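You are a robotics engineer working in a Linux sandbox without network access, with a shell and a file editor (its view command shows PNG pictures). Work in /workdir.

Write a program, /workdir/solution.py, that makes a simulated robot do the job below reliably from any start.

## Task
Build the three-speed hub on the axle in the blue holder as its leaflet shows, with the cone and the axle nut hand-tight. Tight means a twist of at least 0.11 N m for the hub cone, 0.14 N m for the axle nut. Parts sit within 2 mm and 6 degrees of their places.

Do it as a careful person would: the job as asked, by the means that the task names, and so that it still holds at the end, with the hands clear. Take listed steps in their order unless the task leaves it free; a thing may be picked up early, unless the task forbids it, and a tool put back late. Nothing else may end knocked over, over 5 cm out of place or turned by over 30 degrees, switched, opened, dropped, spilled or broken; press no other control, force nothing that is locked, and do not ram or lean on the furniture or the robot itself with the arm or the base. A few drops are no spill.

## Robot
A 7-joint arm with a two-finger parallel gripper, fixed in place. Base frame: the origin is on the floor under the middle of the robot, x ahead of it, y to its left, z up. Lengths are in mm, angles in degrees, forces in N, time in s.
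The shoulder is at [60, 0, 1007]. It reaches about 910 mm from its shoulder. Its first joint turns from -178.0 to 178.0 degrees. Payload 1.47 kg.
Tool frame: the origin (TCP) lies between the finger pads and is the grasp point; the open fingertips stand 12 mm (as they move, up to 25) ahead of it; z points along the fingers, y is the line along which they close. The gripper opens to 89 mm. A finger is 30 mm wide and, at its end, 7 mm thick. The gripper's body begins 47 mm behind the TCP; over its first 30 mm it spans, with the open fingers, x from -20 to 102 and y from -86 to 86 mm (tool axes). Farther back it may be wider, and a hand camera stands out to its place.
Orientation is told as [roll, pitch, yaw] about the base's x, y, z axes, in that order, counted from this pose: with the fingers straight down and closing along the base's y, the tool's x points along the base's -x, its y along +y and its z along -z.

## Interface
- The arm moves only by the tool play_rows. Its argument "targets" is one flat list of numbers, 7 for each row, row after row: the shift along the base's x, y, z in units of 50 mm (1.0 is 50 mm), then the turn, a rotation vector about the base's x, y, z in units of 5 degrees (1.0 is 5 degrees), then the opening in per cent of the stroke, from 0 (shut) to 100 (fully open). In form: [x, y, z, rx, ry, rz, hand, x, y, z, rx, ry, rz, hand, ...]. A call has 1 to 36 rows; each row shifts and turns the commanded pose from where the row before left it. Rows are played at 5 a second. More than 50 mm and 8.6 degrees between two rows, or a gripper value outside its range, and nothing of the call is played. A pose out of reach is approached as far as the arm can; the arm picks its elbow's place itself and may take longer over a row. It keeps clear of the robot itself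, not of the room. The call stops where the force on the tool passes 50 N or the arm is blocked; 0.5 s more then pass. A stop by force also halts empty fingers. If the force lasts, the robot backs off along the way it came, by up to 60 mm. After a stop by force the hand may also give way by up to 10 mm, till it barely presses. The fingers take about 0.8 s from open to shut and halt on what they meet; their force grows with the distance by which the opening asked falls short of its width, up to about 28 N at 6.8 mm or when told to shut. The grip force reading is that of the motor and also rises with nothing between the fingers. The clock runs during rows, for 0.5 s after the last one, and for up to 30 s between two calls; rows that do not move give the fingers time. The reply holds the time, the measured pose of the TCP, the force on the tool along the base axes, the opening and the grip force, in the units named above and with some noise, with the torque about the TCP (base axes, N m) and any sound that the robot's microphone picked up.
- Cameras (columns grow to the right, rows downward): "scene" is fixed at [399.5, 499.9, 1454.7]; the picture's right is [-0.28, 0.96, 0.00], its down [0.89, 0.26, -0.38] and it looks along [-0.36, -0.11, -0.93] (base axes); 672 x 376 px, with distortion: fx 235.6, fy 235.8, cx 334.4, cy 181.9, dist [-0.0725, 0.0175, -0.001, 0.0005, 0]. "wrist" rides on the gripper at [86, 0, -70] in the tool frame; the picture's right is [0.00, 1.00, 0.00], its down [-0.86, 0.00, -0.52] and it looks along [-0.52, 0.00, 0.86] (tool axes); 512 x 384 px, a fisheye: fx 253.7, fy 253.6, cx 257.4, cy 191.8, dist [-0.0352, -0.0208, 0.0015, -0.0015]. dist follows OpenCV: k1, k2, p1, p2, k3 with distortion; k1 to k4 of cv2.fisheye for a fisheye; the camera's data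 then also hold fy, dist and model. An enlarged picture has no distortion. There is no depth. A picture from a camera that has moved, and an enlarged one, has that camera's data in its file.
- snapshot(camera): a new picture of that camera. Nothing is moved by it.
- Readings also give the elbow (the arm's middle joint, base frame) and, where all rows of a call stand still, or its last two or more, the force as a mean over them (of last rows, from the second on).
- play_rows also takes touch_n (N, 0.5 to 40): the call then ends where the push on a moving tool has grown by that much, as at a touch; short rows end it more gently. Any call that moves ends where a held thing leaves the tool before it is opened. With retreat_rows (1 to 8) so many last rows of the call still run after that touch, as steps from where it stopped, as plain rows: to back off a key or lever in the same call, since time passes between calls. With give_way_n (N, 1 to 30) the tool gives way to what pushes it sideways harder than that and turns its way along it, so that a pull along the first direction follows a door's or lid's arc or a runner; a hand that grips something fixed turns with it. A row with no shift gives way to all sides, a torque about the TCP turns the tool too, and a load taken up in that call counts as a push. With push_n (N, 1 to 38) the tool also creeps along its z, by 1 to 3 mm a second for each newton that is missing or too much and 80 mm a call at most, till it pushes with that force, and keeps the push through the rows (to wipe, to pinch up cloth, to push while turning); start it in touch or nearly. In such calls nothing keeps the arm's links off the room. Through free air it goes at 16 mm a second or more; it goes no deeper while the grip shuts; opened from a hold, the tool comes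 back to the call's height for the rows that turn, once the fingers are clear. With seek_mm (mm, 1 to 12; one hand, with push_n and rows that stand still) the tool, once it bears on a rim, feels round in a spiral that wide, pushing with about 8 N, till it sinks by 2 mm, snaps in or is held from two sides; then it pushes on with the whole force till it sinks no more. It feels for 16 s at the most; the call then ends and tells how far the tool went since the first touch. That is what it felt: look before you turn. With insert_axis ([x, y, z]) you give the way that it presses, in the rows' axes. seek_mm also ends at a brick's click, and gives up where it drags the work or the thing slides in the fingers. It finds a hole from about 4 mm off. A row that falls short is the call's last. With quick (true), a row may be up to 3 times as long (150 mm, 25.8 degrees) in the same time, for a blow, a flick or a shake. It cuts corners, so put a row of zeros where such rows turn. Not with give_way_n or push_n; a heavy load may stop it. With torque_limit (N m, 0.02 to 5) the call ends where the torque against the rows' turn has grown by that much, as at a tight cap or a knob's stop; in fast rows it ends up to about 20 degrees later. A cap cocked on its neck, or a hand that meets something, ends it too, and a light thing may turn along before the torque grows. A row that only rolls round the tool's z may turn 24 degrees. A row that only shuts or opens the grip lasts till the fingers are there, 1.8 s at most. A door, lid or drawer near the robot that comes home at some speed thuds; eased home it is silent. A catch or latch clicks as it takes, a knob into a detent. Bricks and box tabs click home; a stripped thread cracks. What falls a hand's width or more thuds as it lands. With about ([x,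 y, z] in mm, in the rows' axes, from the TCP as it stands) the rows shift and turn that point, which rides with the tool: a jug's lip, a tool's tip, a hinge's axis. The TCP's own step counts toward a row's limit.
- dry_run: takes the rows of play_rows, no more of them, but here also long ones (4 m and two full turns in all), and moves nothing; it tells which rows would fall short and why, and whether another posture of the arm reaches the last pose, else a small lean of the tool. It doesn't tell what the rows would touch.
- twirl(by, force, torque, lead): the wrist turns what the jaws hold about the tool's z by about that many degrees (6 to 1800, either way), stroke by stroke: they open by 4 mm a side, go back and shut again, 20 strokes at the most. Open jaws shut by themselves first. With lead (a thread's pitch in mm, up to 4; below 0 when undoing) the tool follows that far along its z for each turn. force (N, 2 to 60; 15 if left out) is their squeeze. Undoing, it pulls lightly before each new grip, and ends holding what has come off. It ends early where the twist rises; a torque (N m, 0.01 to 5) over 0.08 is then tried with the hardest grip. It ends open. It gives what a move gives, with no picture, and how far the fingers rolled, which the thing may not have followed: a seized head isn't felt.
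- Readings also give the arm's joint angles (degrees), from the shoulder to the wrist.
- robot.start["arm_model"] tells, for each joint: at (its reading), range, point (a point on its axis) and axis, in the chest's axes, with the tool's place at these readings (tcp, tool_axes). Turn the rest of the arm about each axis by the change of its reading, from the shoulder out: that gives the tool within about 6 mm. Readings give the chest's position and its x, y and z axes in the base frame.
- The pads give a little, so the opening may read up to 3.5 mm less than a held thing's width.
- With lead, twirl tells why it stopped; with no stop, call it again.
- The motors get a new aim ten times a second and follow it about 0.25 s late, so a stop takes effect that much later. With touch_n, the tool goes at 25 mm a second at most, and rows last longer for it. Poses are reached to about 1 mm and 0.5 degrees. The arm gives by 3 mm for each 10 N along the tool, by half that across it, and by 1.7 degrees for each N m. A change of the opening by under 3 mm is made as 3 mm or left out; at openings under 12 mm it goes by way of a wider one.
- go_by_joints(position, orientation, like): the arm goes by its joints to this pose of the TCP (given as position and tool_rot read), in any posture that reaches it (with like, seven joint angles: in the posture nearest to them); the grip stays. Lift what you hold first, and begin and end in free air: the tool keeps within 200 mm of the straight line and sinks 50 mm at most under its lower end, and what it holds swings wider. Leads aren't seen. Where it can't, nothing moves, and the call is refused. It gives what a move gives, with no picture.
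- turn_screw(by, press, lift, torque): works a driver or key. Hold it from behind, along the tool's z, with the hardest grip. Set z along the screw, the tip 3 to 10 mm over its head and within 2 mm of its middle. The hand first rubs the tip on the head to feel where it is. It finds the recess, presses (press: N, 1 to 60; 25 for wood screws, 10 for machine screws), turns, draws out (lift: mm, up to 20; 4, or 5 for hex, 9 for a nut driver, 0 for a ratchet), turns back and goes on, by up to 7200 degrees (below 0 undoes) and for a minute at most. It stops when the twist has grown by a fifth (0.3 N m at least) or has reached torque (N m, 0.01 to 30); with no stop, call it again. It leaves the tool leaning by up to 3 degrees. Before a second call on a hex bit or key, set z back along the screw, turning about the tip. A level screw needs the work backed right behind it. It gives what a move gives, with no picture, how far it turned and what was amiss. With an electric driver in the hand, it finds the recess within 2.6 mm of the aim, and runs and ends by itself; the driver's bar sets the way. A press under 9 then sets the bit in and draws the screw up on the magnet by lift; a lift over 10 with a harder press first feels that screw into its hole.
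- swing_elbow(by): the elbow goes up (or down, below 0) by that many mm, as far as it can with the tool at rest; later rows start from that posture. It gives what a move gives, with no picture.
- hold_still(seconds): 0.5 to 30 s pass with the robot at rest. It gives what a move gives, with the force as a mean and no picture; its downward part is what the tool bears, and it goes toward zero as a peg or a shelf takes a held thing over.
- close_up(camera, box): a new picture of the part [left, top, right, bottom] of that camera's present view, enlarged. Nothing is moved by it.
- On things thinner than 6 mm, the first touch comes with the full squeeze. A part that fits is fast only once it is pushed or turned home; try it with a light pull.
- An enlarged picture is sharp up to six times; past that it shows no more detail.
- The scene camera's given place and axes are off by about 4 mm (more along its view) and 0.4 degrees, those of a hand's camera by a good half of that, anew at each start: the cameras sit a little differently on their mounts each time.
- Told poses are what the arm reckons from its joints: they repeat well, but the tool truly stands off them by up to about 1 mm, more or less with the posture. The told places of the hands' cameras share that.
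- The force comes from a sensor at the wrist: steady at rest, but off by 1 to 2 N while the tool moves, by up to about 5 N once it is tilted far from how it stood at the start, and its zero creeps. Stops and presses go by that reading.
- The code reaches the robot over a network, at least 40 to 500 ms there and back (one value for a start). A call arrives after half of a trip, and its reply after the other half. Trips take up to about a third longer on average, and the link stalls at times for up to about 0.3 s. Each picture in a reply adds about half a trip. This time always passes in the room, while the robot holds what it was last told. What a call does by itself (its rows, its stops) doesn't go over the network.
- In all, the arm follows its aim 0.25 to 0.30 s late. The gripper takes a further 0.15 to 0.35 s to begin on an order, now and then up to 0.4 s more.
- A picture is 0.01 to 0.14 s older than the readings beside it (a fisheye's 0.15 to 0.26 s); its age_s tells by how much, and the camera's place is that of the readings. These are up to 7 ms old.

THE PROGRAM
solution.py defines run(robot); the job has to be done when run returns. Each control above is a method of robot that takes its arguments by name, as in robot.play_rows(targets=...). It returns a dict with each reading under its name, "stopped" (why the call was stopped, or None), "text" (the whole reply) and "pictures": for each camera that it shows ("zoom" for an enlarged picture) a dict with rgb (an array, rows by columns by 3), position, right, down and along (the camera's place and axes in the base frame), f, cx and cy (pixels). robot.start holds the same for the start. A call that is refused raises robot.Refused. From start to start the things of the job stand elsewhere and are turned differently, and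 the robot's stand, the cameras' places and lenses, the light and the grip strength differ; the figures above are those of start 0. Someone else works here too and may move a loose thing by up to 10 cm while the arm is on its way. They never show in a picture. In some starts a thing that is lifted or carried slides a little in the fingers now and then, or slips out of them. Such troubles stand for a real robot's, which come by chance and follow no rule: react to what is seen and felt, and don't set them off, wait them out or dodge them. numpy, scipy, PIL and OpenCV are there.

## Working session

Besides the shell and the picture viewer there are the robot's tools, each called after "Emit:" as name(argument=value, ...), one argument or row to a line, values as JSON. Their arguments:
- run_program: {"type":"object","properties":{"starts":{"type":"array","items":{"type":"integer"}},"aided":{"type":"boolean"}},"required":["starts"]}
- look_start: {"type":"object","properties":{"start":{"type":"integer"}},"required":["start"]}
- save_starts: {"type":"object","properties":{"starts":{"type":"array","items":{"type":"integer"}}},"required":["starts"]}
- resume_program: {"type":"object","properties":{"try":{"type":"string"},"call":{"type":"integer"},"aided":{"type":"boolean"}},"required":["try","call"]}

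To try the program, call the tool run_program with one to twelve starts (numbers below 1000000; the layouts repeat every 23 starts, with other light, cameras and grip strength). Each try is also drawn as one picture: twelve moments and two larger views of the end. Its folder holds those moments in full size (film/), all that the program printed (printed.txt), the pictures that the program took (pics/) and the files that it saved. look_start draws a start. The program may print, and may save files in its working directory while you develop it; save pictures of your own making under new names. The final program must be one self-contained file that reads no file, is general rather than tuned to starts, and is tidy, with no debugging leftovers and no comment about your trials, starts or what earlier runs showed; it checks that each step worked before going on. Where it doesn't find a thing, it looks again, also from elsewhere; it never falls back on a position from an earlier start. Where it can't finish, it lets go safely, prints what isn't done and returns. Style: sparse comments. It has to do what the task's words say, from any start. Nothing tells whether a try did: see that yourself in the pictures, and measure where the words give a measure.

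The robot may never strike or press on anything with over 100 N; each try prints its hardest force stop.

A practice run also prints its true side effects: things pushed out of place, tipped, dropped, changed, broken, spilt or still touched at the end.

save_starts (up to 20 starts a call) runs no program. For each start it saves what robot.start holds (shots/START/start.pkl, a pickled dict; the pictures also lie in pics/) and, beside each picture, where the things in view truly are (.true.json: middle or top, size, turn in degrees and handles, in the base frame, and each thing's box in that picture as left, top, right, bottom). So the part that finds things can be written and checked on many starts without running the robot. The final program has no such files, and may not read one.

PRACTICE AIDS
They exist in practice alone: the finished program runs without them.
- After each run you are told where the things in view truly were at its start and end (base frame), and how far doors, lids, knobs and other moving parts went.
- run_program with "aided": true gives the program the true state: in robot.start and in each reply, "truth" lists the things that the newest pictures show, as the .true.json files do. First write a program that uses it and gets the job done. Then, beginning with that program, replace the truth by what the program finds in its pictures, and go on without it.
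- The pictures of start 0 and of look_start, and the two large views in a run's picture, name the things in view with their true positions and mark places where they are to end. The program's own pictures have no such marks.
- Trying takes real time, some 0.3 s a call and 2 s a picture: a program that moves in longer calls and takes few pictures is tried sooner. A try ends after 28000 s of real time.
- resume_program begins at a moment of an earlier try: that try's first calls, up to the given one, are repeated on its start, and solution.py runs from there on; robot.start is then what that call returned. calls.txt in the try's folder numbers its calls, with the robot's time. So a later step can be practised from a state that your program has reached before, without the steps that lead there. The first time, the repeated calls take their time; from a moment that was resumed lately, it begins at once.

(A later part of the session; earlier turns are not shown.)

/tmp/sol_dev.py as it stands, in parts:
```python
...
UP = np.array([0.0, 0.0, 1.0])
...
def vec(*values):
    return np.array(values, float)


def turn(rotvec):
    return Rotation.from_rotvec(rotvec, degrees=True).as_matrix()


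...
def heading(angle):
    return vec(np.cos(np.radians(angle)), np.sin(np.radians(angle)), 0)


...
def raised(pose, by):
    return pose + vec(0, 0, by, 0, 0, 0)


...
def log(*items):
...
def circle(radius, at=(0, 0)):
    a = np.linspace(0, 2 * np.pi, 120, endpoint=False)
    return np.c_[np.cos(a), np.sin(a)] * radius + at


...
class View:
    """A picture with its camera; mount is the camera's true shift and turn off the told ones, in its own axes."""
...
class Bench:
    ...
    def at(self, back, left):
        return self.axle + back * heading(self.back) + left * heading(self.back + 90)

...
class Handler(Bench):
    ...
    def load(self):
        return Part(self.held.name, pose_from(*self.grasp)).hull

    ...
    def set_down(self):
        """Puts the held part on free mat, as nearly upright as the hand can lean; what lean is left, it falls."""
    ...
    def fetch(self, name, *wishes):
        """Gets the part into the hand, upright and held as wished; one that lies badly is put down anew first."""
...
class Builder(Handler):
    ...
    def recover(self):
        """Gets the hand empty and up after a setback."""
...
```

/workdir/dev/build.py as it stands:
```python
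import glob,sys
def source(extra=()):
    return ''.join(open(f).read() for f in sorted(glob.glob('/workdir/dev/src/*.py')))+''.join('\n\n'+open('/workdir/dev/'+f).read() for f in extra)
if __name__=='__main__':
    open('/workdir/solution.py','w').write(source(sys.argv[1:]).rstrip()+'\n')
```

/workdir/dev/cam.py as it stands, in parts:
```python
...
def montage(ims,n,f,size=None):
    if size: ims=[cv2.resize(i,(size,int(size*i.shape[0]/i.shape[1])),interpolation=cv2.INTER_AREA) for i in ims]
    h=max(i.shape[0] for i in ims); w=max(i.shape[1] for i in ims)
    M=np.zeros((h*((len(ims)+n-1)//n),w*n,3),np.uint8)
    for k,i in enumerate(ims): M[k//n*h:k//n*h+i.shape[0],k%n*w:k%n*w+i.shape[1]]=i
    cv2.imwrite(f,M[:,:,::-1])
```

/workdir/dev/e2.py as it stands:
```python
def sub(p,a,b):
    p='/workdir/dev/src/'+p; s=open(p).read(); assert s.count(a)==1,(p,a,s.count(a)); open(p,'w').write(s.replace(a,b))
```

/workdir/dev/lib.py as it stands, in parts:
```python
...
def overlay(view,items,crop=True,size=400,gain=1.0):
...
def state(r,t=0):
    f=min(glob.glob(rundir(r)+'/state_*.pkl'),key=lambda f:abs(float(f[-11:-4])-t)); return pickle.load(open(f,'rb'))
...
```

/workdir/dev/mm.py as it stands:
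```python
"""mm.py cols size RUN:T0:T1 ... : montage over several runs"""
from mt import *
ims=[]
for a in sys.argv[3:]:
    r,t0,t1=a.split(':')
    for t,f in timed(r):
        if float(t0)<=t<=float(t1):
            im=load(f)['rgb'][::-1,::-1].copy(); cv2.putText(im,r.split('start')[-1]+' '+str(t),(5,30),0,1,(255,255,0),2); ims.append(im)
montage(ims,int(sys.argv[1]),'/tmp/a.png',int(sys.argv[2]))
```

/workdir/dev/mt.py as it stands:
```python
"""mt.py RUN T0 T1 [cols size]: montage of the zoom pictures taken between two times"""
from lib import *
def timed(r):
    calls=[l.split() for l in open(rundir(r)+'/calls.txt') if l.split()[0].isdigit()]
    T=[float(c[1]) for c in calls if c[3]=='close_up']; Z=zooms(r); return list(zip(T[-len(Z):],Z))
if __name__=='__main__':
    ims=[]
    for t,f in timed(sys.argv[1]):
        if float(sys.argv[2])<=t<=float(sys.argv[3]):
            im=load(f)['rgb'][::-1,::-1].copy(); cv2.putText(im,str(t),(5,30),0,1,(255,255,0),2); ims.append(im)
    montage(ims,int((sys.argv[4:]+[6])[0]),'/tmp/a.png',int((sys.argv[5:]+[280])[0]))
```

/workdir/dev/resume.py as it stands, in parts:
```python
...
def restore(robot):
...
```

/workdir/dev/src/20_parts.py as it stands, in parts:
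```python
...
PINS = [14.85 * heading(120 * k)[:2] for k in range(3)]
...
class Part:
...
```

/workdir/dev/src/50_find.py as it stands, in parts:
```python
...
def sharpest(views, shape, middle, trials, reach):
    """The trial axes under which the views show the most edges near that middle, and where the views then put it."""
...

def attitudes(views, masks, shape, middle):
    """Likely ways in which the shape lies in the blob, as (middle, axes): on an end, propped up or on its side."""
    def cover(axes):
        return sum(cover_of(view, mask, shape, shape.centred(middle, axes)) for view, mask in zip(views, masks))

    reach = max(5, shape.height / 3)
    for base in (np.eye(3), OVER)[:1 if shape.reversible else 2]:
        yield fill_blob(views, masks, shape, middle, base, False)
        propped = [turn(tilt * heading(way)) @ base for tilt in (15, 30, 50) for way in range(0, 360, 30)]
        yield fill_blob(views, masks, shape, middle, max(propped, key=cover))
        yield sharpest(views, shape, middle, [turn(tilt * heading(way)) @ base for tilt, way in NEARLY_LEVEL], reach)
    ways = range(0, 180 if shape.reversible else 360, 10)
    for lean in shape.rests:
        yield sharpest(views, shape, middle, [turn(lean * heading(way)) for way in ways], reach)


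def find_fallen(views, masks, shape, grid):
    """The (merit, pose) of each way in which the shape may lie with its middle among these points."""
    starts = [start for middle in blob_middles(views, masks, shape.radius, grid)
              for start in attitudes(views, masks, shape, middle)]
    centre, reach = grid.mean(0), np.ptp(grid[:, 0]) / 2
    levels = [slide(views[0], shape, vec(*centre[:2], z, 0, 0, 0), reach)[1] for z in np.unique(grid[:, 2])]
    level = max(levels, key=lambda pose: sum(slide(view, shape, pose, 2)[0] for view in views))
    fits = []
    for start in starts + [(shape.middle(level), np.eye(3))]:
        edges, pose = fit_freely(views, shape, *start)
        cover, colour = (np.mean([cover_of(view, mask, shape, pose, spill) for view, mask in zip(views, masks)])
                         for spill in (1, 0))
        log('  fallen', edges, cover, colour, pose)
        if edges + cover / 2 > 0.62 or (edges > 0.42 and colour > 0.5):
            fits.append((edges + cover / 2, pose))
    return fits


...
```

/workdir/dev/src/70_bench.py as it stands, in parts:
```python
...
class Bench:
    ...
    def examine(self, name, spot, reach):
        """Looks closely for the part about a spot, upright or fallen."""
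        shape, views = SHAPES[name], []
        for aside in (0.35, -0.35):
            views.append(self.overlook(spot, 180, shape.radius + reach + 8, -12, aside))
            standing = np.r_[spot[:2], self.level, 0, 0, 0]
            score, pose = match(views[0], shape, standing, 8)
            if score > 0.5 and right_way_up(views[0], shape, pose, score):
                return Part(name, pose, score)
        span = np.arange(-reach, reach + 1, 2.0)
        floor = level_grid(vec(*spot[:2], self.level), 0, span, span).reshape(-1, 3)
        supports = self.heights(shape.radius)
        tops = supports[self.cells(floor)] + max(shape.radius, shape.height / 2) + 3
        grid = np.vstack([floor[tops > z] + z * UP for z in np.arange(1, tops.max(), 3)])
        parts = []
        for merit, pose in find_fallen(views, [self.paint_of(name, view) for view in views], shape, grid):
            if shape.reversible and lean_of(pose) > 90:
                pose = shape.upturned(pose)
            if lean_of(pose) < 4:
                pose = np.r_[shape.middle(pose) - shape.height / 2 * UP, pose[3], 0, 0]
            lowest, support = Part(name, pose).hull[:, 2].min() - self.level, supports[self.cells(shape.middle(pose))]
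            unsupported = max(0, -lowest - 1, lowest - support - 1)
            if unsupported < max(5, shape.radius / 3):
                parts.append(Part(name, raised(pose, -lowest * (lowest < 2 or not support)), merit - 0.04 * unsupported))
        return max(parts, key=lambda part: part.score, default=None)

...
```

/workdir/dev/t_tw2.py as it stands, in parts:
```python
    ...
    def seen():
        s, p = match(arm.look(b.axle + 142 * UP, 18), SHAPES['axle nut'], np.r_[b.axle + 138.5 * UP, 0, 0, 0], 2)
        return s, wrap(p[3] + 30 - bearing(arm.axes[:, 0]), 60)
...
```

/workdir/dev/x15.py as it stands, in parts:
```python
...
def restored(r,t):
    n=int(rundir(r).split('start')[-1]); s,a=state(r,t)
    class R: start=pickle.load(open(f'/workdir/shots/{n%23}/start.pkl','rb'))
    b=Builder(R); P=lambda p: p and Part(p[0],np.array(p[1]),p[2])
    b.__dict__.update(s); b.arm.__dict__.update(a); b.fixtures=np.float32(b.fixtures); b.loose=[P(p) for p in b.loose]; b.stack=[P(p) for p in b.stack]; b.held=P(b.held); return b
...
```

View /tmp/b.png

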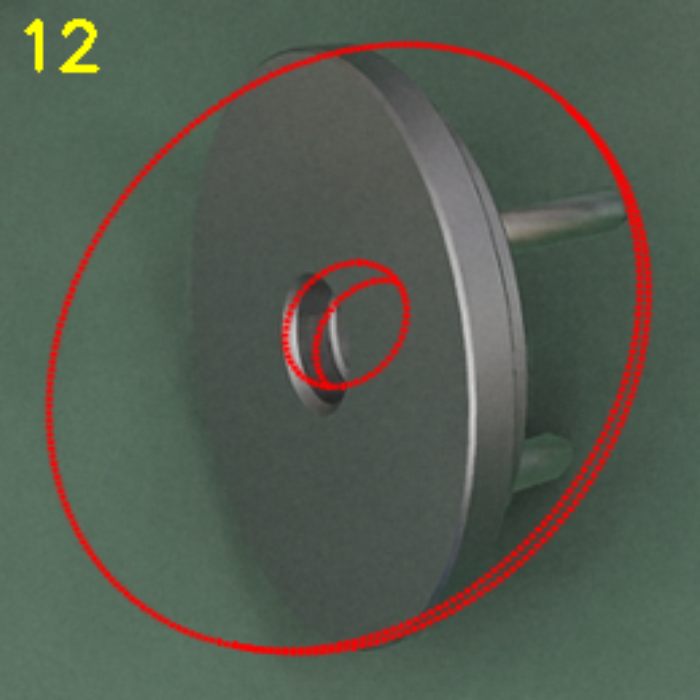

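```bash
cd /workdir/dev; sed -n 1,131p src/20_parts.py; grep -n 'unsupported' src/70_bench.py
```

```text
AXLE_TOP = 151.0
PINS = [14.85 * heading(120 * k)[:2] for k in range(3)]
SPROCKET = teeth(18, 33.7, 38.3, 8.7, 3.8)
CORNERS = np.array([(1, 1), (-1, 1), (-1, -1), (1, -1)])
CROSS = repeated([(9.1, -2.95), (16.9, -2.95), (16.9, 2.95), (9.1, 2.95), (7.7, 5.8), (5.8, 7.7)], 4)

HOLDER = Shape([(3.35, AXLE_TOP), (4.7, 149), (11, 45.8), (11, 36), (4.6, 119.5), (CORNERS * (33.9, 47.9), 7)]
               + [(hexagon(9.8)[:, ::-1] + at, 11.3) for at in CORNERS * (25, 39)],
               [(0, 4.6, 50, 119.5), (0, 4.7, 119.5, 149), (0, 3.8, 149, 150), (0, 11, 36, 45.8)], fold=2)
PIN_TIPS = Shape([(circle(1, at), 21.75) for at in PINS], [(0, 2.03, 14.5, 20.6, *at) for at in PINS],
                 fold=3, spacing=0.25)
AXLE_TIP = Shape([(3.35, 0), (4.7, -2)], [(0, 4.7, -22, -2), (0, 3.8, -2, -1)], spacing=0.5)

SHAPES = {
    "small ball cage": Shape([(12.45, 3.1), (6.9, 3.1), (12.45, 1.8)], [(6.9, 12.45, 1.8, 3.1)], spacing=0.5),
    "sprocket driver": Shape([(14.9, 26.2), (5, 26.2), (18.85, 13.3), (14.9, 13.3), (SPROCKET, 2.9)],
                             [(5, 14.9, 13.3, 26.2), (0, 18.85, 2.9, 13.3), (0, 36.5, 0.5, 2.9)],
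                             fold=18, under=[(SPROCKET, 0.4), (18.85, 0), (14.4, 0), (13, 1.4)], rests=(90, 135)),
    "large ball cage": Shape([(22.15, 3.95), (15.45, 3.95), (22.15, 2.05), (15.45, 2.05)],
                             [(15.45, 22.15, 2.05, 3.95)]),
    "ball ring": Shape([(25.35, 15), (15.45, 15), (28.7, 9.6), (28.7, 0)],
                       [(15.45, 25.35, 9.6, 15), (22.6, 28.7, 0, 9.6)],
                       under=[(22.6, 0), (15.45, 9.6)]),
    "clutch sleeve": Shape([(7.45, 10.6), (7.45, 0.3), (5.85, 11), (5.15, 10)],
                           [(5.15, 7.45, 0, 10), (5.85, 7.45, 10, 10.6)], spacing=0.5),
    "sliding clutch": Shape([(CROSS, 0), (CROSS, 7.85), (5.7, 7.85), (5.05, 7.4)],
                            [(5.05, 9.6, 0, 7.4)] + [(0, 2.9, 0, 7.5, *(r * heading(90 * k)[:2]))
                                                     for k in range(4) for r in (10.5, 14)], fold=4),
    "planet carrier": Shape([(24.7, 2.65), (24.7, 0), (21.65, 5.9), (5.1, 5.9)]
                            + [(circle(r, at), z) for at in PINS for r, z in ((1, 21.75), (2.03, 5.9))],
                            [(5.1, 24.7, 0, 2.65), (5.1, 21.65, 2.65, 5.9)]
                            + [(0, 2.03, 5.9, 20.2, *at) for at in PINS],
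                            fold=3, spacing=0.6, under=[(5.1, 0)]),
    "sun gear": Shape([(teeth(16, 6.45, 8, 2, 0.6), z) for z in (0, 9)] + [(5.9, 9), (5.05, 8.25)],
                      [(5.05, 7.7, 0, 8.25)], fold=16, spacing=0.4),
    "planet gear": Shape([(teeth(14, 5.6, 7.2, 2.1, 0.6), 9), (3.05, 9), (2.25, 8.2)], [(2.25, 7.1, 0, 8.2)],
                         fold=14, spacing=0.4),
    "gear ring": Shape([(25.05, 11.6), (25.05, 0.3), (23.25, 11.6)], [(22.3, 25.05, 0, 11.6)]),
    "carrier cover": Shape([(20.35, 3.1), (20.35, 0), (10, 10.3), (5.1, 10.3)]
                           + [(circle(2.45, at), 3.1) for at in PINS],
                           [(5.1, 20.35, 0, 3.1), (5.1, 10, 3.1, 10.3)],
                           fold=3, spacing=0.6, under=[(5.1, 0)] + [(circle(2.45, at), 0) for at in PINS]),
    "thrust washer": Shape([(10.95, 2.3), (5.05, 2.3), (10.95, 0.4)], [(5.05, 10.95, 0.4, 2.3)], spacing=0.5),
    "hub shell": Shape([(17.9, 67.3), (14.4, 67.3), (12.95, 66), (28.5, 57), (36.2, 53.8), (36.2, 52.2), (36.2, 6.3),
                        (36.2, 4.6)],
                       [(12.95, 17.9, 57, 66), (14.4, 17.9, 66, 67.3), (0, 28.5, 53.8, 57), (0, 36.2, 52.2, 53.8),
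                        (0, 28.4, 0, 52.2), (0, 36.2, 4.6, 6.3)],
                       spacing=1.2, under=[(28.4, 0), (25.7, 0)], rests=(90, 143.6)),
    "hub cone": Shape([(11.35, 14.5), (11.35, 4), (4.95, 14.3)], [(4.95, 11.35, 4, 14.5), (4.95, 6.4, 0, 4)],
                      spacing=0.5, under=[(6.4, 0), (5.1, 0), (6.4, 4)]),
    "lock washer": Shape([(9.95, 1.7), (5, 1.7), (9.95, 0.3)], [(5, 9.95, 0.3, 1.7)], spacing=0.5),
    "axle nut": Shape([(hexagon(16.95), 7.75), (hexagon(16.95), 0), (4.95, 7.75)], [(4.95, 8.45, 0, 7.75)],
                      fold=6, spacing=0.5),
}


# Colour, the ring that it shows (inner, outer, z), least agreement of edges and of colour.
LOOKS = {
    "hub shell": ("steel", (5, 36, 55), 0.42, 0.5),
    "sprocket driver": ("grey", (5, 36, 3), 0.36, 0.4),
    "ball ring": ("steel", (15.5, 28, 12), 0.46, 0.55),
    "planet carrier": ("steel", (5, 24.7, 4), 0.44, 0.55),
    "gear ring": ("black", (22, 25.5, 11), 0.39, 0.3),
    "large ball cage": ("balls", (15.5, 22, 4), 0.33, 0.3),
    "carrier cover": ("steel", (5, 20.3, 3), 0.53, 0.6),
    "sliding clutch": ("black", (5, 13, 7.8), 0.3, 0.45),
    "small ball cage": ("balls", (7, 12.5, 3), 0.26, 0.3),
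    "hub cone": ("black", (3, 11.4, 12), 0.5, 0.45),
    "thrust washer": ("red", (5, 11, 2), 0.5, 0.6),
    "lock washer": ("steel", (5, 10, 2), 0.58, 0.6),
    "axle nut": ("steel", (5, 9, 7.7), 0.47, 0.45),
    "clutch sleeve": ("copper", (5, 7.5, 11), 0.5, 0.3),
    "sun gear": ("black", (4, 8, 7), 0.18, 0.35),
    "planet gear": ("gold", (2.3, 7, 9), 0.15, 0.45),
}

# Width at which it is held; heights over its foot of the fingers' lowest corner and of their edge at the grip.
HOLDS = {
    "small ball cage": (25, -2.5, -0.8),
    "sprocket driver": (30, 14.5, 17),
    "large ball cage": (44.3, 0.2, 0.8),
    "ball ring": (57.5, 1.2, 3),
    "clutch sleeve": (15, 1.2, 3),
    "sliding clutch": (33.8, 0.8, 2),
    "planet carrier": (49.5, 0.2, 0.7),
    "sun gear": (15.5, 1, 2.5),
    "planet gear": (14.3, 2.8, 3.8),
    "gear ring": (50, 1.2, 3),
    "carrier cover": (20, 3.7, 4.8),
    "thrust washer": (22, -3.5, -1.8),
    "hub shell": (36, 58, 59.5),
    "hub cone": (22.7, 5, 6.5),
    "lock washer": (20, -3.5, -1.8),
    "axle nut": (17, 1, 2.2),
}
# Width and height of the rim by which a fallen part is held, where that is not the middle of its usual hold.
RIMS = {"sprocket driver": (76, 1.5), "ball ring": (57.5, 4.8), "planet carrier": (49.5, 1.3),
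        "carrier cover": (40.7, 1.5), "hub shell": (56.8, 29.2), "hub cone": (22.7, 9.2)}
PEG_TOP = 19.0
ON_PEGS = ("small ball cage", "thrust washer", "lock washer")


class Part:
    def __init__(self, name, pose, score=0.0):
        self.name, self.pose, self.score = name, pose, score
        self.shape = SHAPES[name]

    @property
    def middle(self):
        return self.shape.middle(self.pose)

    @property
    def hull(self):
        """Points all over the part."""
        ends = [np.c_[circle(radius * share, at)[::5], np.full(24, z)]
                for _, radius, foot, top, *at in self.shape.tubes for z in (foot, top) for share in (0.5, 1)]
        return np.vstack(ends + [self.shape.points[::5], np.zeros((1, 3))]) @ axes_of(self.pose).T + self.pose[:3]

    def on_peg(self, level):
        return self.name in ON_PEGS and abs(self.pose[2] - level - PEG_TOP) < 2.5

    def in_view(self, view, margin):
        return view.shows(self.middle + np.c_[circle(self.shape.radius + margin), np.zeros(120)]).all()


def screen_of(pose, *tubes):
    """A test for the points that these tubes hide from an eye."""
    solid, axes = Shape([(1, 0)], tubes), axes_of(pose)
    return lambda points, eye: solid.hides((points - pose[:3]) @ axes, (eye - pose[:3]) @ axes)


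192:            unsupported = max(0, -lowest - 1, lowest - support - 1)
193:            if unsupported < max(5, shape.radius / 3):
194:                parts.append(Part(name, raised(pose, -lowest * (lowest < 2 or not support)), merit - 0.04 * unsupported))
```

```bash
cd /workdir/dev; python3 - <<'E'
from e2 import sub
sub('20_parts.py','''fold=3, spacing=0.6, under=[(5.1, 0)]),''','''fold=3, spacing=0.6, under=[(5.1, 0)], rests=(105, 132)),''')
sub('20_parts.py','''                           [(5.1, 20.35, 0, 3.1), (5.1, 10, 3.1, 10.3)],
                           fold=3, spacing=0.6, under=[(5.1, 0)] + [(circle(2.45, at), 0) for at in PINS]),''','''                           [(5.1, 20.35, 0, 3.1), (5.1, 10, 3.1, 10.3)], fold=3, spacing=0.6,
                           under=[(5.1, 0)] + [(circle(2.45, at), 0) for at in PINS], rests=(90, 145)),''')
sub('70_bench.py','''                parts.append(Part(name, raised(pose, -lowest * (lowest < 2 or not support)), merit - 0.04 * unsupported))
''','''                on_mat = lowest < 2 or not support
                parts.append(Part(name, raised(pose, -lowest * on_mat), merit - 0.04 * unsupported))
''')
E
sed -i "s/^WANT={/WANT={'054_start96':(177.9,174.8),/" x25.py; cat x18.py | head -30; timeout 550 python3 x25.py 054_start96 054_start95 054_start98 054_start90 050_start95 050_start90 050_start96 050_start98| cut -c1-100
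```

```text
"""replays examine() on the saved view pairs of the drop tests"""
from x15 import *
import re, sol_dev as S
def cases(runs):
    for r in runs:
        T=timed(r); mount=state(r)[1]['mount']; V=[(t,View(load(f),mount)) for t,f in T]; name=None; t0=0; k=0
        for l in open(rundir(r)+'/log.txt'):
            m=re.search(r't=([\d.]+)$',l.strip())
            if m: t0=float(m[1])
            if l.startswith('STEP'): name=re.match(r'STEP (?:\d+ )?([a-z ]+?) (\d|t=)',l)[1]
            if l.startswith('examine ['):
                g=re.findall(r'\[(.*?)\]',l); spot=np.array(g[0].split(),float); old=np.array(g[1].split(),float) if len(g)>1 else None
                for i,(t,v) in enumerate(V):
                    near=lambda v: np.linalg.norm(v.project(spot)-256)<60 and abs(abs((v.eye-spot)@v.axes[:,0])/np.linalg.norm(v.eye-spot)-.33)<.02
                    if i>=k and t>t0 and near(v):
                        two=i+1<len(V) and near(V[i+1][1]); k=i+1+two
                        if two: yield r,t0,t,name,spot,old,[v,V[i+1][1]]
                        break
if __name__=='__main__':
    ims=[]; t00=time.time()
    for r,t0,t,name,spot,old,views in cases(sys.argv[1:]):
        b=restored(r,t0); it=iter(views); b.overlook=lambda *a:next(it); p=b.examine(name,spot,max(16,SHAPES[name].height/2))
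        if p:
            print(r,t,name,'old',old is not None and round(lean_of(old)),'new',p and (round(lean_of(p.pose)),round(p.score,2)))
            ims.append(overlay(views[0],[(p.shape,p.pose)] if p else [],size=300))
    print(time.time()-t00); montage(ims,6,'/tmp/a.png',300)
0 96 127.9 ball ring old 180 new (180, 0.86) 4s
1 96 174.8 ball ring old False new (93, 0.54) 4s
2 95 113.5 ball ring old 180 new (180, 0.99) 4s
3 95 142.7 ball ring old 179 new (179, 0.98) 4s
4 95 244.4 sprocket driver old 180 new (180, 0.91) 14s
5 95 354.4 hub shell old 91 new (91, 0.65) 7s
6 95 394.4 hub shell old 180 new (180, 0.93) 7s
7 95 435.1 hub shell old 89 new (89, 0.81) 7s
8 98 214.0 ball ring old 180 new (180, 1.0) 4s
9 98 311.1 sprocket driver old 180 new (180, 0.95) 15s
10 98 424.0 hub shell old 90 new (90, 0.84) 13s
11 90 131.0 ball ring old 179 new (179, 0.89) 4s
12 90 251.2 sprocket driver old 133 new (133, 0.82) 15s
13 90 521.9 planet carrier old 132 new (132, 0.92) 13s
14 90 731.5 hub cone old 89 new (89, 0.99) 1s
15 90 771.6 hub cone old 90 new (90, 0.68) 1s
16 95 110.3 hub shell old 90 new (89, 0.8) 12s
17 95 205.8 sprocket driver old 134 new (133, 0.8) 14s
18 95 239.9 sprocket driver old False new (133, 0.85) 14s
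19 90 251.2 sprocket driver old 133 new (133, 0.83) 15s
20 90 291.7 sprocket driver old False new (133, 0.82) 15s
21 96 127.5 hub shell old 89 new (88, 0.76) 7s
22 96 458.6 ball ring old 180 new (179, 0.9) 4s
23 96 503.9 ball ring old False new (157, 0.8) 4s
24 98 104.6 hub shell old 90 new (89, 0.81) 12s
25 98 210.2 sprocket driver old 135 new (133, 0.87) 14s
26 98 247.4 sprocket driver old 134 new (133, 0.91) 15s
27 98 285.9 sprocket driver old 135 new (133, 0.9) 15s
28 98 324.6 sprocket driver old 135 new (133, 0.9) 15s
29 98 421.7 planet carrier old 144 new (132, 0.98) 14s
30 98 448.5 planet carrier old 137 new (132, 0.98) 14s
31 98 547.7 ball ring old False new (136, 0.82) 4s
32 98 673.0 ball ring old 137 new (137, 0.85) 4s
33 98 839.1 hub shell old False new (90, 0.83) 13s
34 98 1136.4 hub shell old False new (89, 0.81) 13s
35 96 1057.5 hub shell old False new (180, 0.86) 9s
36 96 1109.9 hub shell old False new (144, 0.75) 9s
```

View /tmp/a.png

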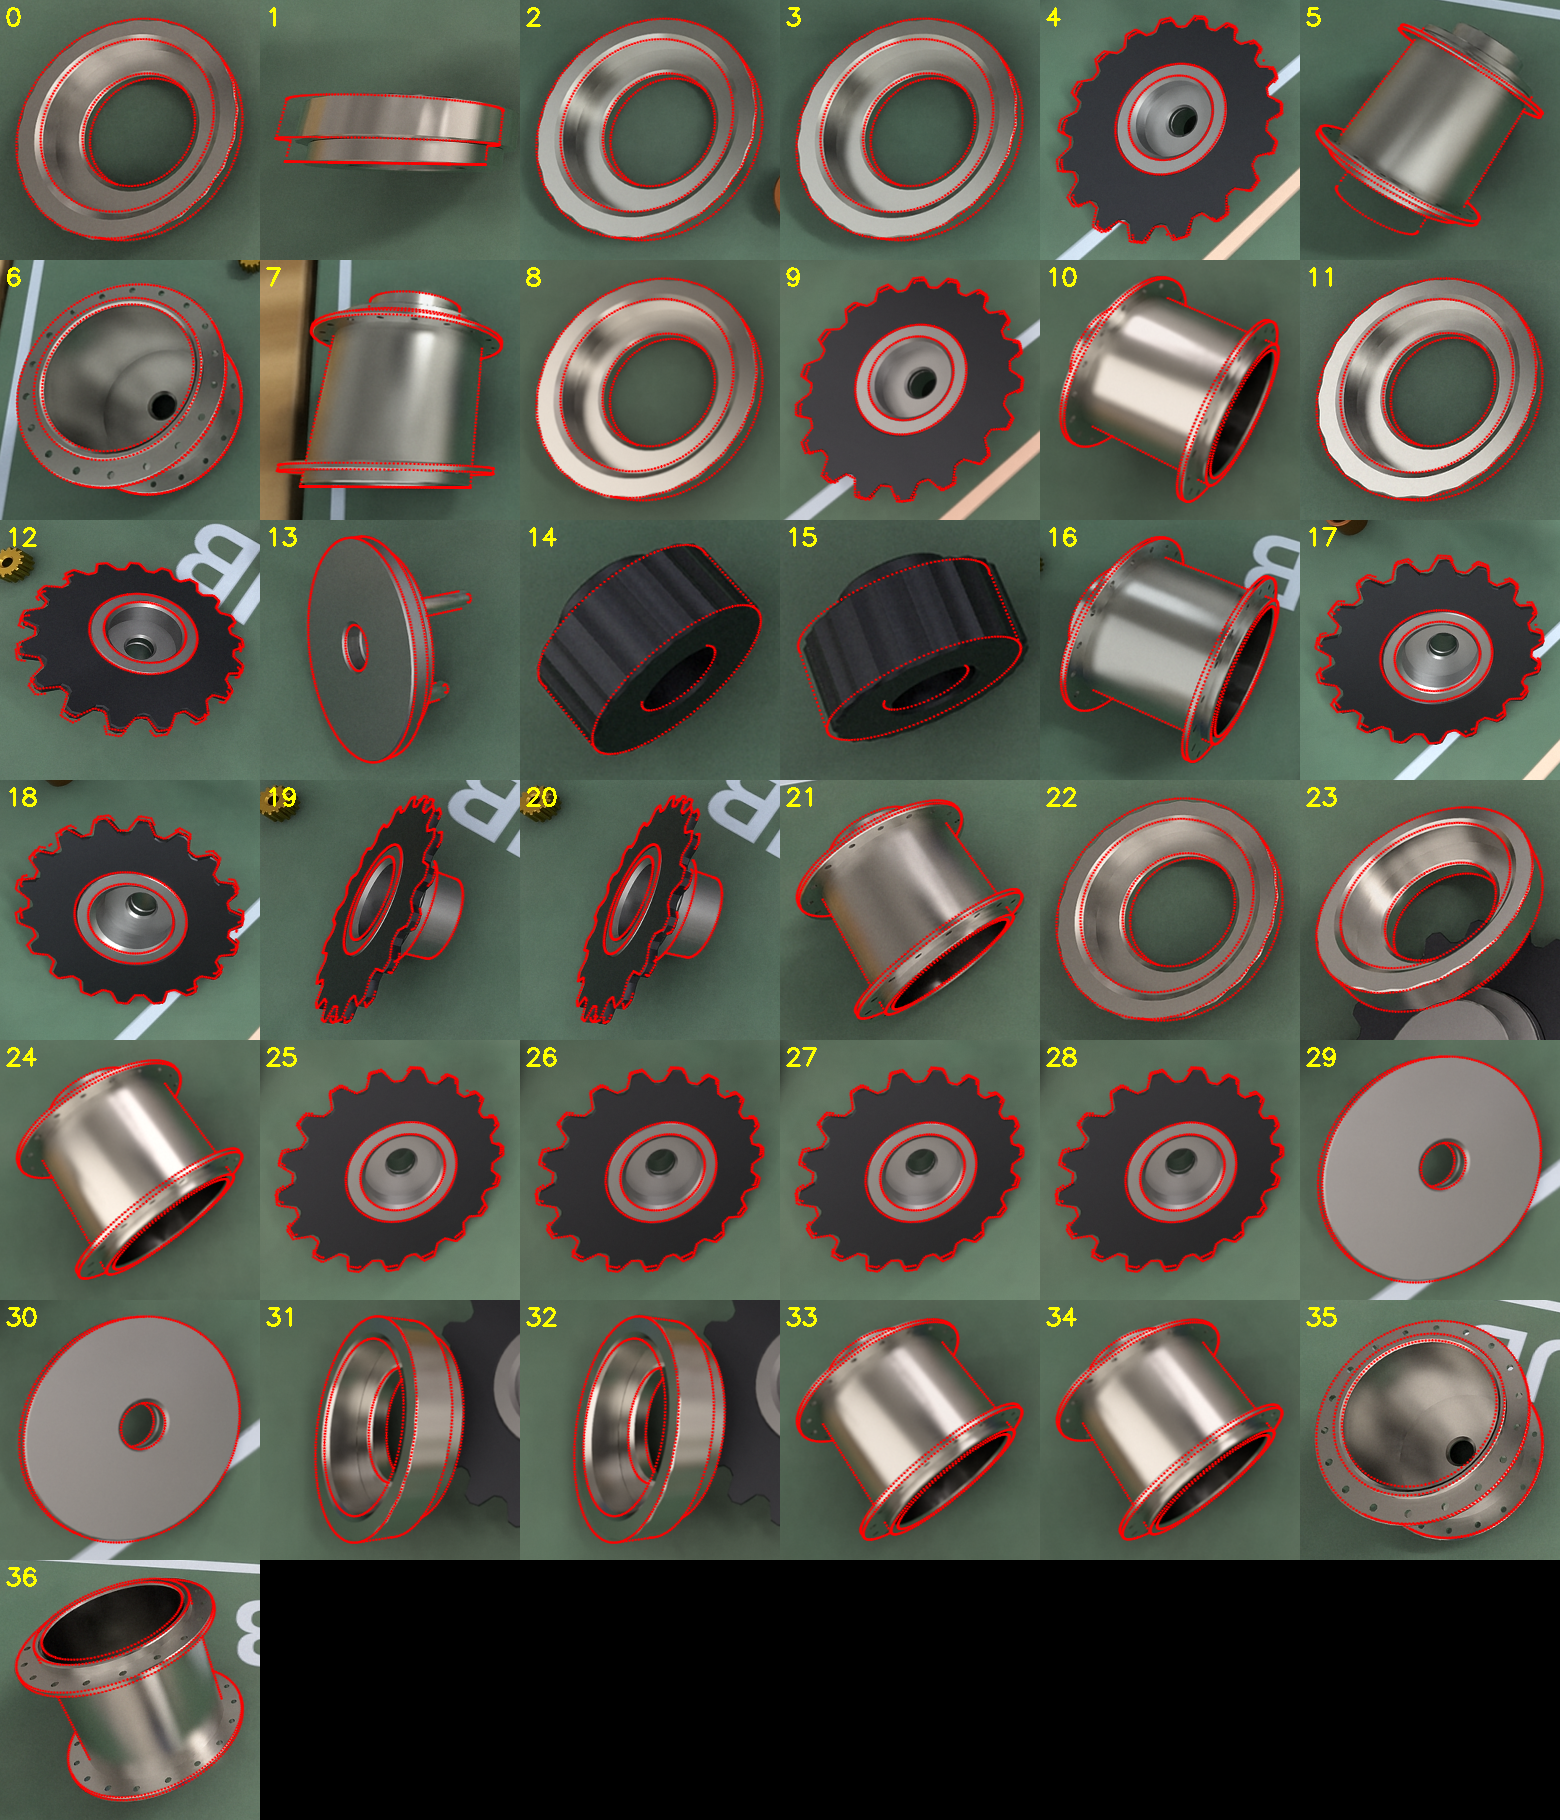

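```bash
cd /workdir/dev; python3 - <<'E'
from e2 import sub
sub('50_find.py','''    ways = range(0, 180 if shape.reversible else 360, 10)
    for lean in shape.rests:
        yield sharpest(views, shape, middle, [turn(lean * heading(way)) for way in ways], reach)
''','''    for ways in (range(0, 180, 10), range(180, 360, 10))[:1 if shape.reversible else 2]:
        for lean in shape.rests:
            yield sharpest(views, shape, middle, [turn(lean * heading(way)) for way in ways], reach)
''')
E
timeout 560 python3 x25.py 054_start96 054_start95 054_start98 054_start90 050_start95 050_start90 050_start96 050_start98| cut -c1-100 | awk '{printf "%s | ", $0} NR%2==0{print ""}'
```

```text
0 96 127.9 ball ring old 180 new (180, 0.86) 5s | 1 96 174.8 ball ring old False new (93, 0.54) 4s | 
2 95 113.5 ball ring old 180 new (180, 0.99) 5s | 3 95 142.7 ball ring old 179 new (179, 0.98) 5s | 
4 95 244.4 sprocket driver old 180 new (180, 0.91) 19s | 5 95 354.4 hub shell old 91 new (90, 0.85) 8s | 
6 95 394.4 hub shell old 180 new (180, 0.93) 8s | 7 95 435.1 hub shell old 89 new (89, 0.81) 8s | 
8 98 214.0 ball ring old 180 new (180, 1.0) 5s | 9 98 311.1 sprocket driver old 180 new (180, 0.95) 18s | 
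10 98 424.0 hub shell old 90 new (90, 0.84) 15s | 11 90 131.0 ball ring old 179 new (179, 0.89) 5s | 
12 90 251.2 sprocket driver old 133 new (133, 0.82) 19s | 13 90 521.9 planet carrier old 132 new (132, 0.92) 16s | 
14 90 731.5 hub cone old 89 new (89, 0.99) 1s | 15 90 771.6 hub cone old 90 new (90, 0.68) 1s | 
16 95 110.3 hub shell old 90 new (89, 0.8) 15s | 17 95 205.8 sprocket driver old 134 new (133, 0.8) 18s | 
18 95 239.9 sprocket driver old False new (133, 0.85) 17s | 19 90 251.2 sprocket driver old 133 new (133, 0.84) 17s | 
20 90 291.7 sprocket driver old False new (133, 0.82) 17s | 21 96 127.5 hub shell old 89 new (88, 0.76) 7s | 
22 96 458.6 ball ring old 180 new (179, 0.9) 4s | 23 96 503.9 ball ring old False new (157, 0.8) 4s | 
24 98 104.6 hub shell old 90 new (89, 0.81) 14s | 25 98 210.2 sprocket driver old 135 new (133, 0.87) 17s | 
26 98 247.4 sprocket driver old 134 new (133, 0.92) 17s | 27 98 285.9 sprocket driver old 135 new (133, 0.9) 17s | 
28 98 324.6 sprocket driver old 135 new (133, 0.9) 18s | 29 98 421.7 planet carrier old 144 new (132, 0.98) 16s | 
30 98 448.5 planet carrier old 137 new (132, 0.98) 16s | 31 98 547.7 ball ring old False new (136, 0.82) 5s | 
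32 98 673.0 ball ring old 137 new (137, 0.85) 5s | 33 98 839.1 hub shell old False new (90, 0.83) 14s | 
34 98 1136.4 hub shell old False new (89, 0.81) 14s | 35 96 1057.5 hub shell old False new (180, 0.86) 9s | 
36 96 1109.9 hub shell old False new (144, 0.75) 9s | 
```

```bash
cd /workdir/dev; cat > t_rim.py <<'E'
def run(robot):
    b = restore(robot); arm = b.arm
    arm.aim, arm.aim_axes, arm.opening = arm.at.copy(), arm.axes.copy(), arm.width
    b.last_seen = vec(385, 314, 770)
    for attempt in range(4):
        try:
            b.fetch("ball ring", [0]); b.set_down(); print('ok', attempt); break
        except Setback as s:
            log('SETBACK', s); b.recover()
        except Trouble as t:
            print('TROUBLE', t); break
E
python3 resume.py 054_start96 113 t_rim.py
```

```text
054_start96 ['44', '112.9', 's', 'play_rows'] 112.9
```

Emit:
resume_program(
  try="054_start96",
  call=66,
)

```text
start 96: the program ran to its end; ended at 349 s after 59 calls; force stops 0; side effects: none; picture: runs/055_start96/film.png
truly, at the start (base frame, mm): small ball cage middle [45.0, 554.0, 761.0], turned -46.0 degrees; sprocket driver middle [239.0, 766.0, 753.0], turned 48.0 degrees; large ball cage middle [113.0, 720.0, 743.0], turned 104.0 degrees; ball ring middle [384.0, 352.0, 747.0], turned -158.0 degrees; clutch sleeve middle [323.0, 270.0, 745.0], turned -44.0 degrees; sliding clutch middle [231.0, 550.0, 744.0], turned -9.0 degrees; planet carrier middle [207.0, 654.0, 751.0], turned 53.0 degrees; sun gear middle [97.0, 655.0, 744.0], turned 72.0 degrees; planet gear middle [429.0, 525.0, 744.0], turned -112.0 degrees; planet gear middle [513.0, 209.0, 744.0], turned 151.0 degrees; planet gear middle [269.0, 583.0, 744.0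], turned 78.0 degrees; gear ring middle [300.0, 420.0, 746.0], turned -175.0 degrees; carrier cover middle [682.0, 415.0, 745.0], turned -73.0 degrees; thrust washer middle [109.0, 488.0, 760.0], turned -46.0 degrees; hub shell middle [480.0, 429.0, 774.0], turned -85.0 degrees; small ball cage middle [77.0, 521.0, 761.0], turned -46.0 degrees
truly, at the end (base frame, mm): small ball cage middle [45.0, 554.0, 761.0], turned -46.0 degrees; sprocket driver middle [239.0, 766.0, 753.0], turned 48.0 degrees; large ball cage middle [113.0, 720.0, 743.0], turned 104.0 degrees; sliding clutch middle [231.0, 550.0, 744.0], turned -9.0 degrees; planet carrier middle [207.0, 654.0, 751.0], turned 53.0 degrees; sun gear middle [97.0, 655.0, 744.0], turned 72.0 degrees; planet gear middle [429.0, 525.0, 744.0], turned -112.0 degrees; planet gear middle [269.0, 583.0, 744.0], turned 78.0 degrees; gear ring middle [300.0, 420.0, 746.0], turned -175.0 degrees; thrust washer middle [109.0, 488.0, 760.0], turned -46.0 degrees; hub shell middle [480.0, 429.0, 774.0], turned -85.0 degrees; small ball cage middle [77.0, 521.0, 761.0], turned -46.0 degrees; lock washer middle [141.0, 455.0, 760.0], turned -46.0 degrees; hub cone middle [204.0, 406.0, 747.0], turned 46.0 degrees; pedal dust cap middle [-25.0, 704.0, 756.0], turned -45.0 degrees; race cup middle [25.0, 781.0, 745.0], turned -45.0 degrees
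TROUBLE the ball ring was not found
```

```bash
cd /workdir/dev; head -12 ../runs/055_start96/log.txt | cut -c1-150; grep -c examine ../runs/055_start96/log.txt; python3 mm.py 3 450 055_start96:165:180
```

```text
  fallen -0.01 0.08 0.30 [390.65 336.99 751.96 0.31 -6.31 -6.35]
  fallen -0.03 0.41 0.68 [390.83 319.35 760.49 -14.11 58.36 -62.27]
  fallen 0.05 0.02 0.20 [380.85 314.43 762.17 0.35 4.04 20.87]
  fallen 0.05 0.13 0.30 [404.72 323.61 795.96 -34.30 -164.51 50.54]
  fallen 0.22 0.62 0.70 [377.31 318.98 780.44 -80.00 -67.33 68.88]
  fallen 0.06 0.04 0.21 [384.81 314.23 772.46 171.64 -13.68 -164.05]
  fallen 0.22 0.59 0.62 [382.28 316.78 788.92 4.84 -66.04 66.79]
  fallen 0.12 0.28 0.52 [382.38 326.38 774.68 5.56 59.67 -58.50]
  fallen 0.04 -0.09 0.18 [385.38 316.20 744.37 -0.07 8.54 -8.44]
examine [371.49 307.58 752.70] None
  fallen 0.04 0.01 0.68 [148.20 331.98 763.56 0.01 -0.37 1.39]
  fallen 0.11 0.33 0.91 [151.18 333.49 722.41 -19.59 48.65 -50.40]
7
```

View /tmp/a.png

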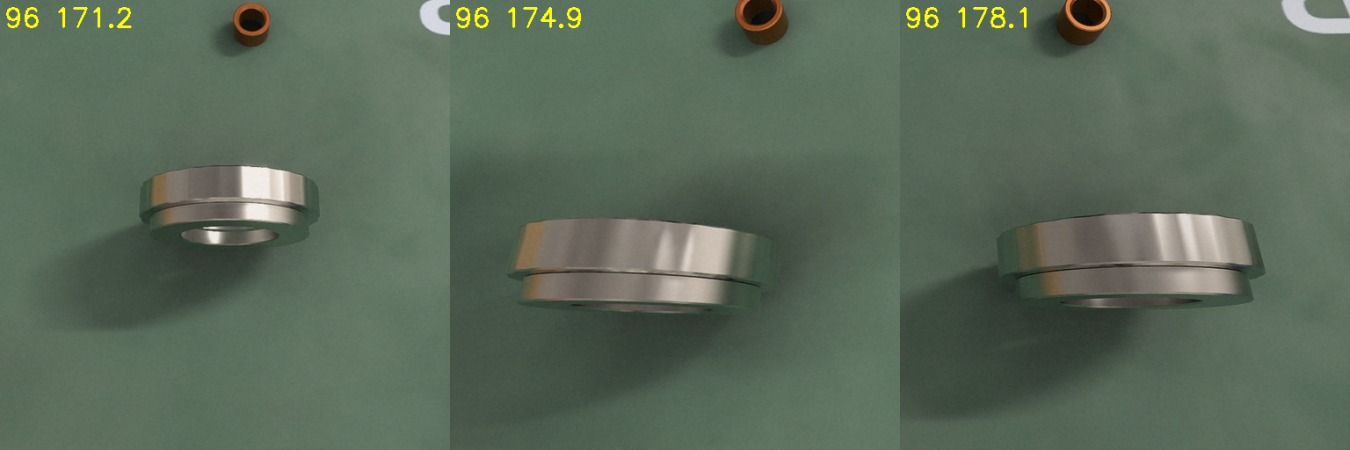

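```bash
cd /workdir/dev; python3 - <<'E'
from e2 import sub
sub('50_find.py','''            yield sharpest(views, shape, middle, [turn(lean * heading(way)) for way in ways], reach)
''','''            seen, axes = sharpest(views, shape, middle, [turn(lean * heading(way)) for way in ways], reach)
            resting = level - ((shape.points - shape.height / 2 * UP) @ axes[2]).min()
            yield seen, axes
            if abs(seen[2] - resting) > 4:
                yield np.r_[seen[:2], resting], axes
''')
sub('50_find.py','def attitudes(views, masks, shape, middle):','def attitudes(views, masks, shape, middle, level):')
sub('50_find.py','def find_fallen(views, masks, shape, grid):','def find_fallen(views, masks, shape, grid, level):')
sub('50_find.py','attitudes(views, masks, shape, middle)]','attitudes(views, masks, shape, middle, level)]')
sub('70_bench.py','for view in views], shape, grid):','for view in views], shape, grid, self.level):')
E
cat > x27.py <<'E'
from x18 import *
S.log=lambda *a: print(*[np.round(x,2) if not isinstance(x,str) else x for x in a])
m=state('054_start96')[1]['mount']; ims=[]
for r,ts,spot in (('055_start96',(174.9,178.1),vec(371.49,307.58,752.7)),('054_start96',(174.8,177.9),vec(372.6,306.23,752.7))):
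    T=dict(timed(r)); views=[View(load(T[k]),m) for k in ts]
    b=restored('054_start96',112.9); it=iter(views); b.overlook=lambda *a:next(it); p=b.examine('ball ring',spot,16)
    print('=>',p and (p.pose.round(1),p.score),b.level)
    if p: ims+=[overlay(v,[(p.shape,p.pose)],size=400) for v in views]
montage(ims,4,'/tmp/a.png',400)
E
python3 x27.py | cut -c1-120
```

```text
  fallen -0.01 0.08 0.3 [390.77 337.69 755.     0.41  -6.44  -8.45]
  fallen -0.01 0.52 0.71 [391.92 320.68 763.21 -15.31  57.97 -64.7 ]
  fallen 0.05 -0.01 0.18 [388.55 320.18 768.11  -2.17  21.19 -10.41]
  fallen 0.04 0.13 0.3 [ 404.62  323.55  795.65  -24.8  -166.4    36.35]
  fallen 0.22 0.63 0.7 [377.3  318.97 780.43 -79.96 -67.37  68.83]
  fallen 0.04 0.0 0.19 [382.75 316.58 771.04 -25.68 170.75 -38.14]
  fallen 0.22 0.59 0.62 [382.27 316.8  788.97   4.82 -66.    66.79]
  fallen 0.22 0.26 0.52 [392.77 316.58 775.81   5.53  60.14 -59.04]
  fallen 0.22 0.26 0.52 [392.8  316.58 775.84   5.49  60.09 -59.07]
  fallen 0.04 -0.07 0.18 [382.89 313.16 744.22  -0.05  -2.24  -1.31]
=> None 740.7
  fallen 0.0 0.13 0.32 [390.13 336.75 758.71  -0.83 -11.21  -0.93]
  fallen 0.23 0.29 0.53 [391.73 317.39 773.59   5.3   59.41 -60.62]
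  fallen 0.05 -0.01 0.16 [384.1  315.76 766.61  -0.22   5.27   4.85]
  fallen 0.04 0.11 0.3 [ 403.43  322.8   790.39 -167.78  -18.83  164.39]
  fallen 0.35 0.66 0.72 [385.36 311.25 774.33 -61.16 -64.29  67.81]
  fallen 0.04 -0.01 0.16 [385.16 315.48 781.66  -7.2  169.99 -12.04]
  fallen 0.3 0.61 0.62 [383.87 316.29 790.94   3.22 -64.13  68.36]
  fallen 0.24 0.23 0.46 [386.3  325.35 787.57   3.48  58.23 -61.85]
  fallen 0.22 0.29 0.53 [392.51 316.93 775.01   4.06  58.9  -61.2 ]
  fallen 0.04 -0.04 0.17 [379.93 321.22 757.48  -0.43   7.29  -1.39]
=> (array([385.4, 311.2, 769.9, -61.2, -64.3,  67.8]), np.float64(0.5392512185355918)) 740.7
```

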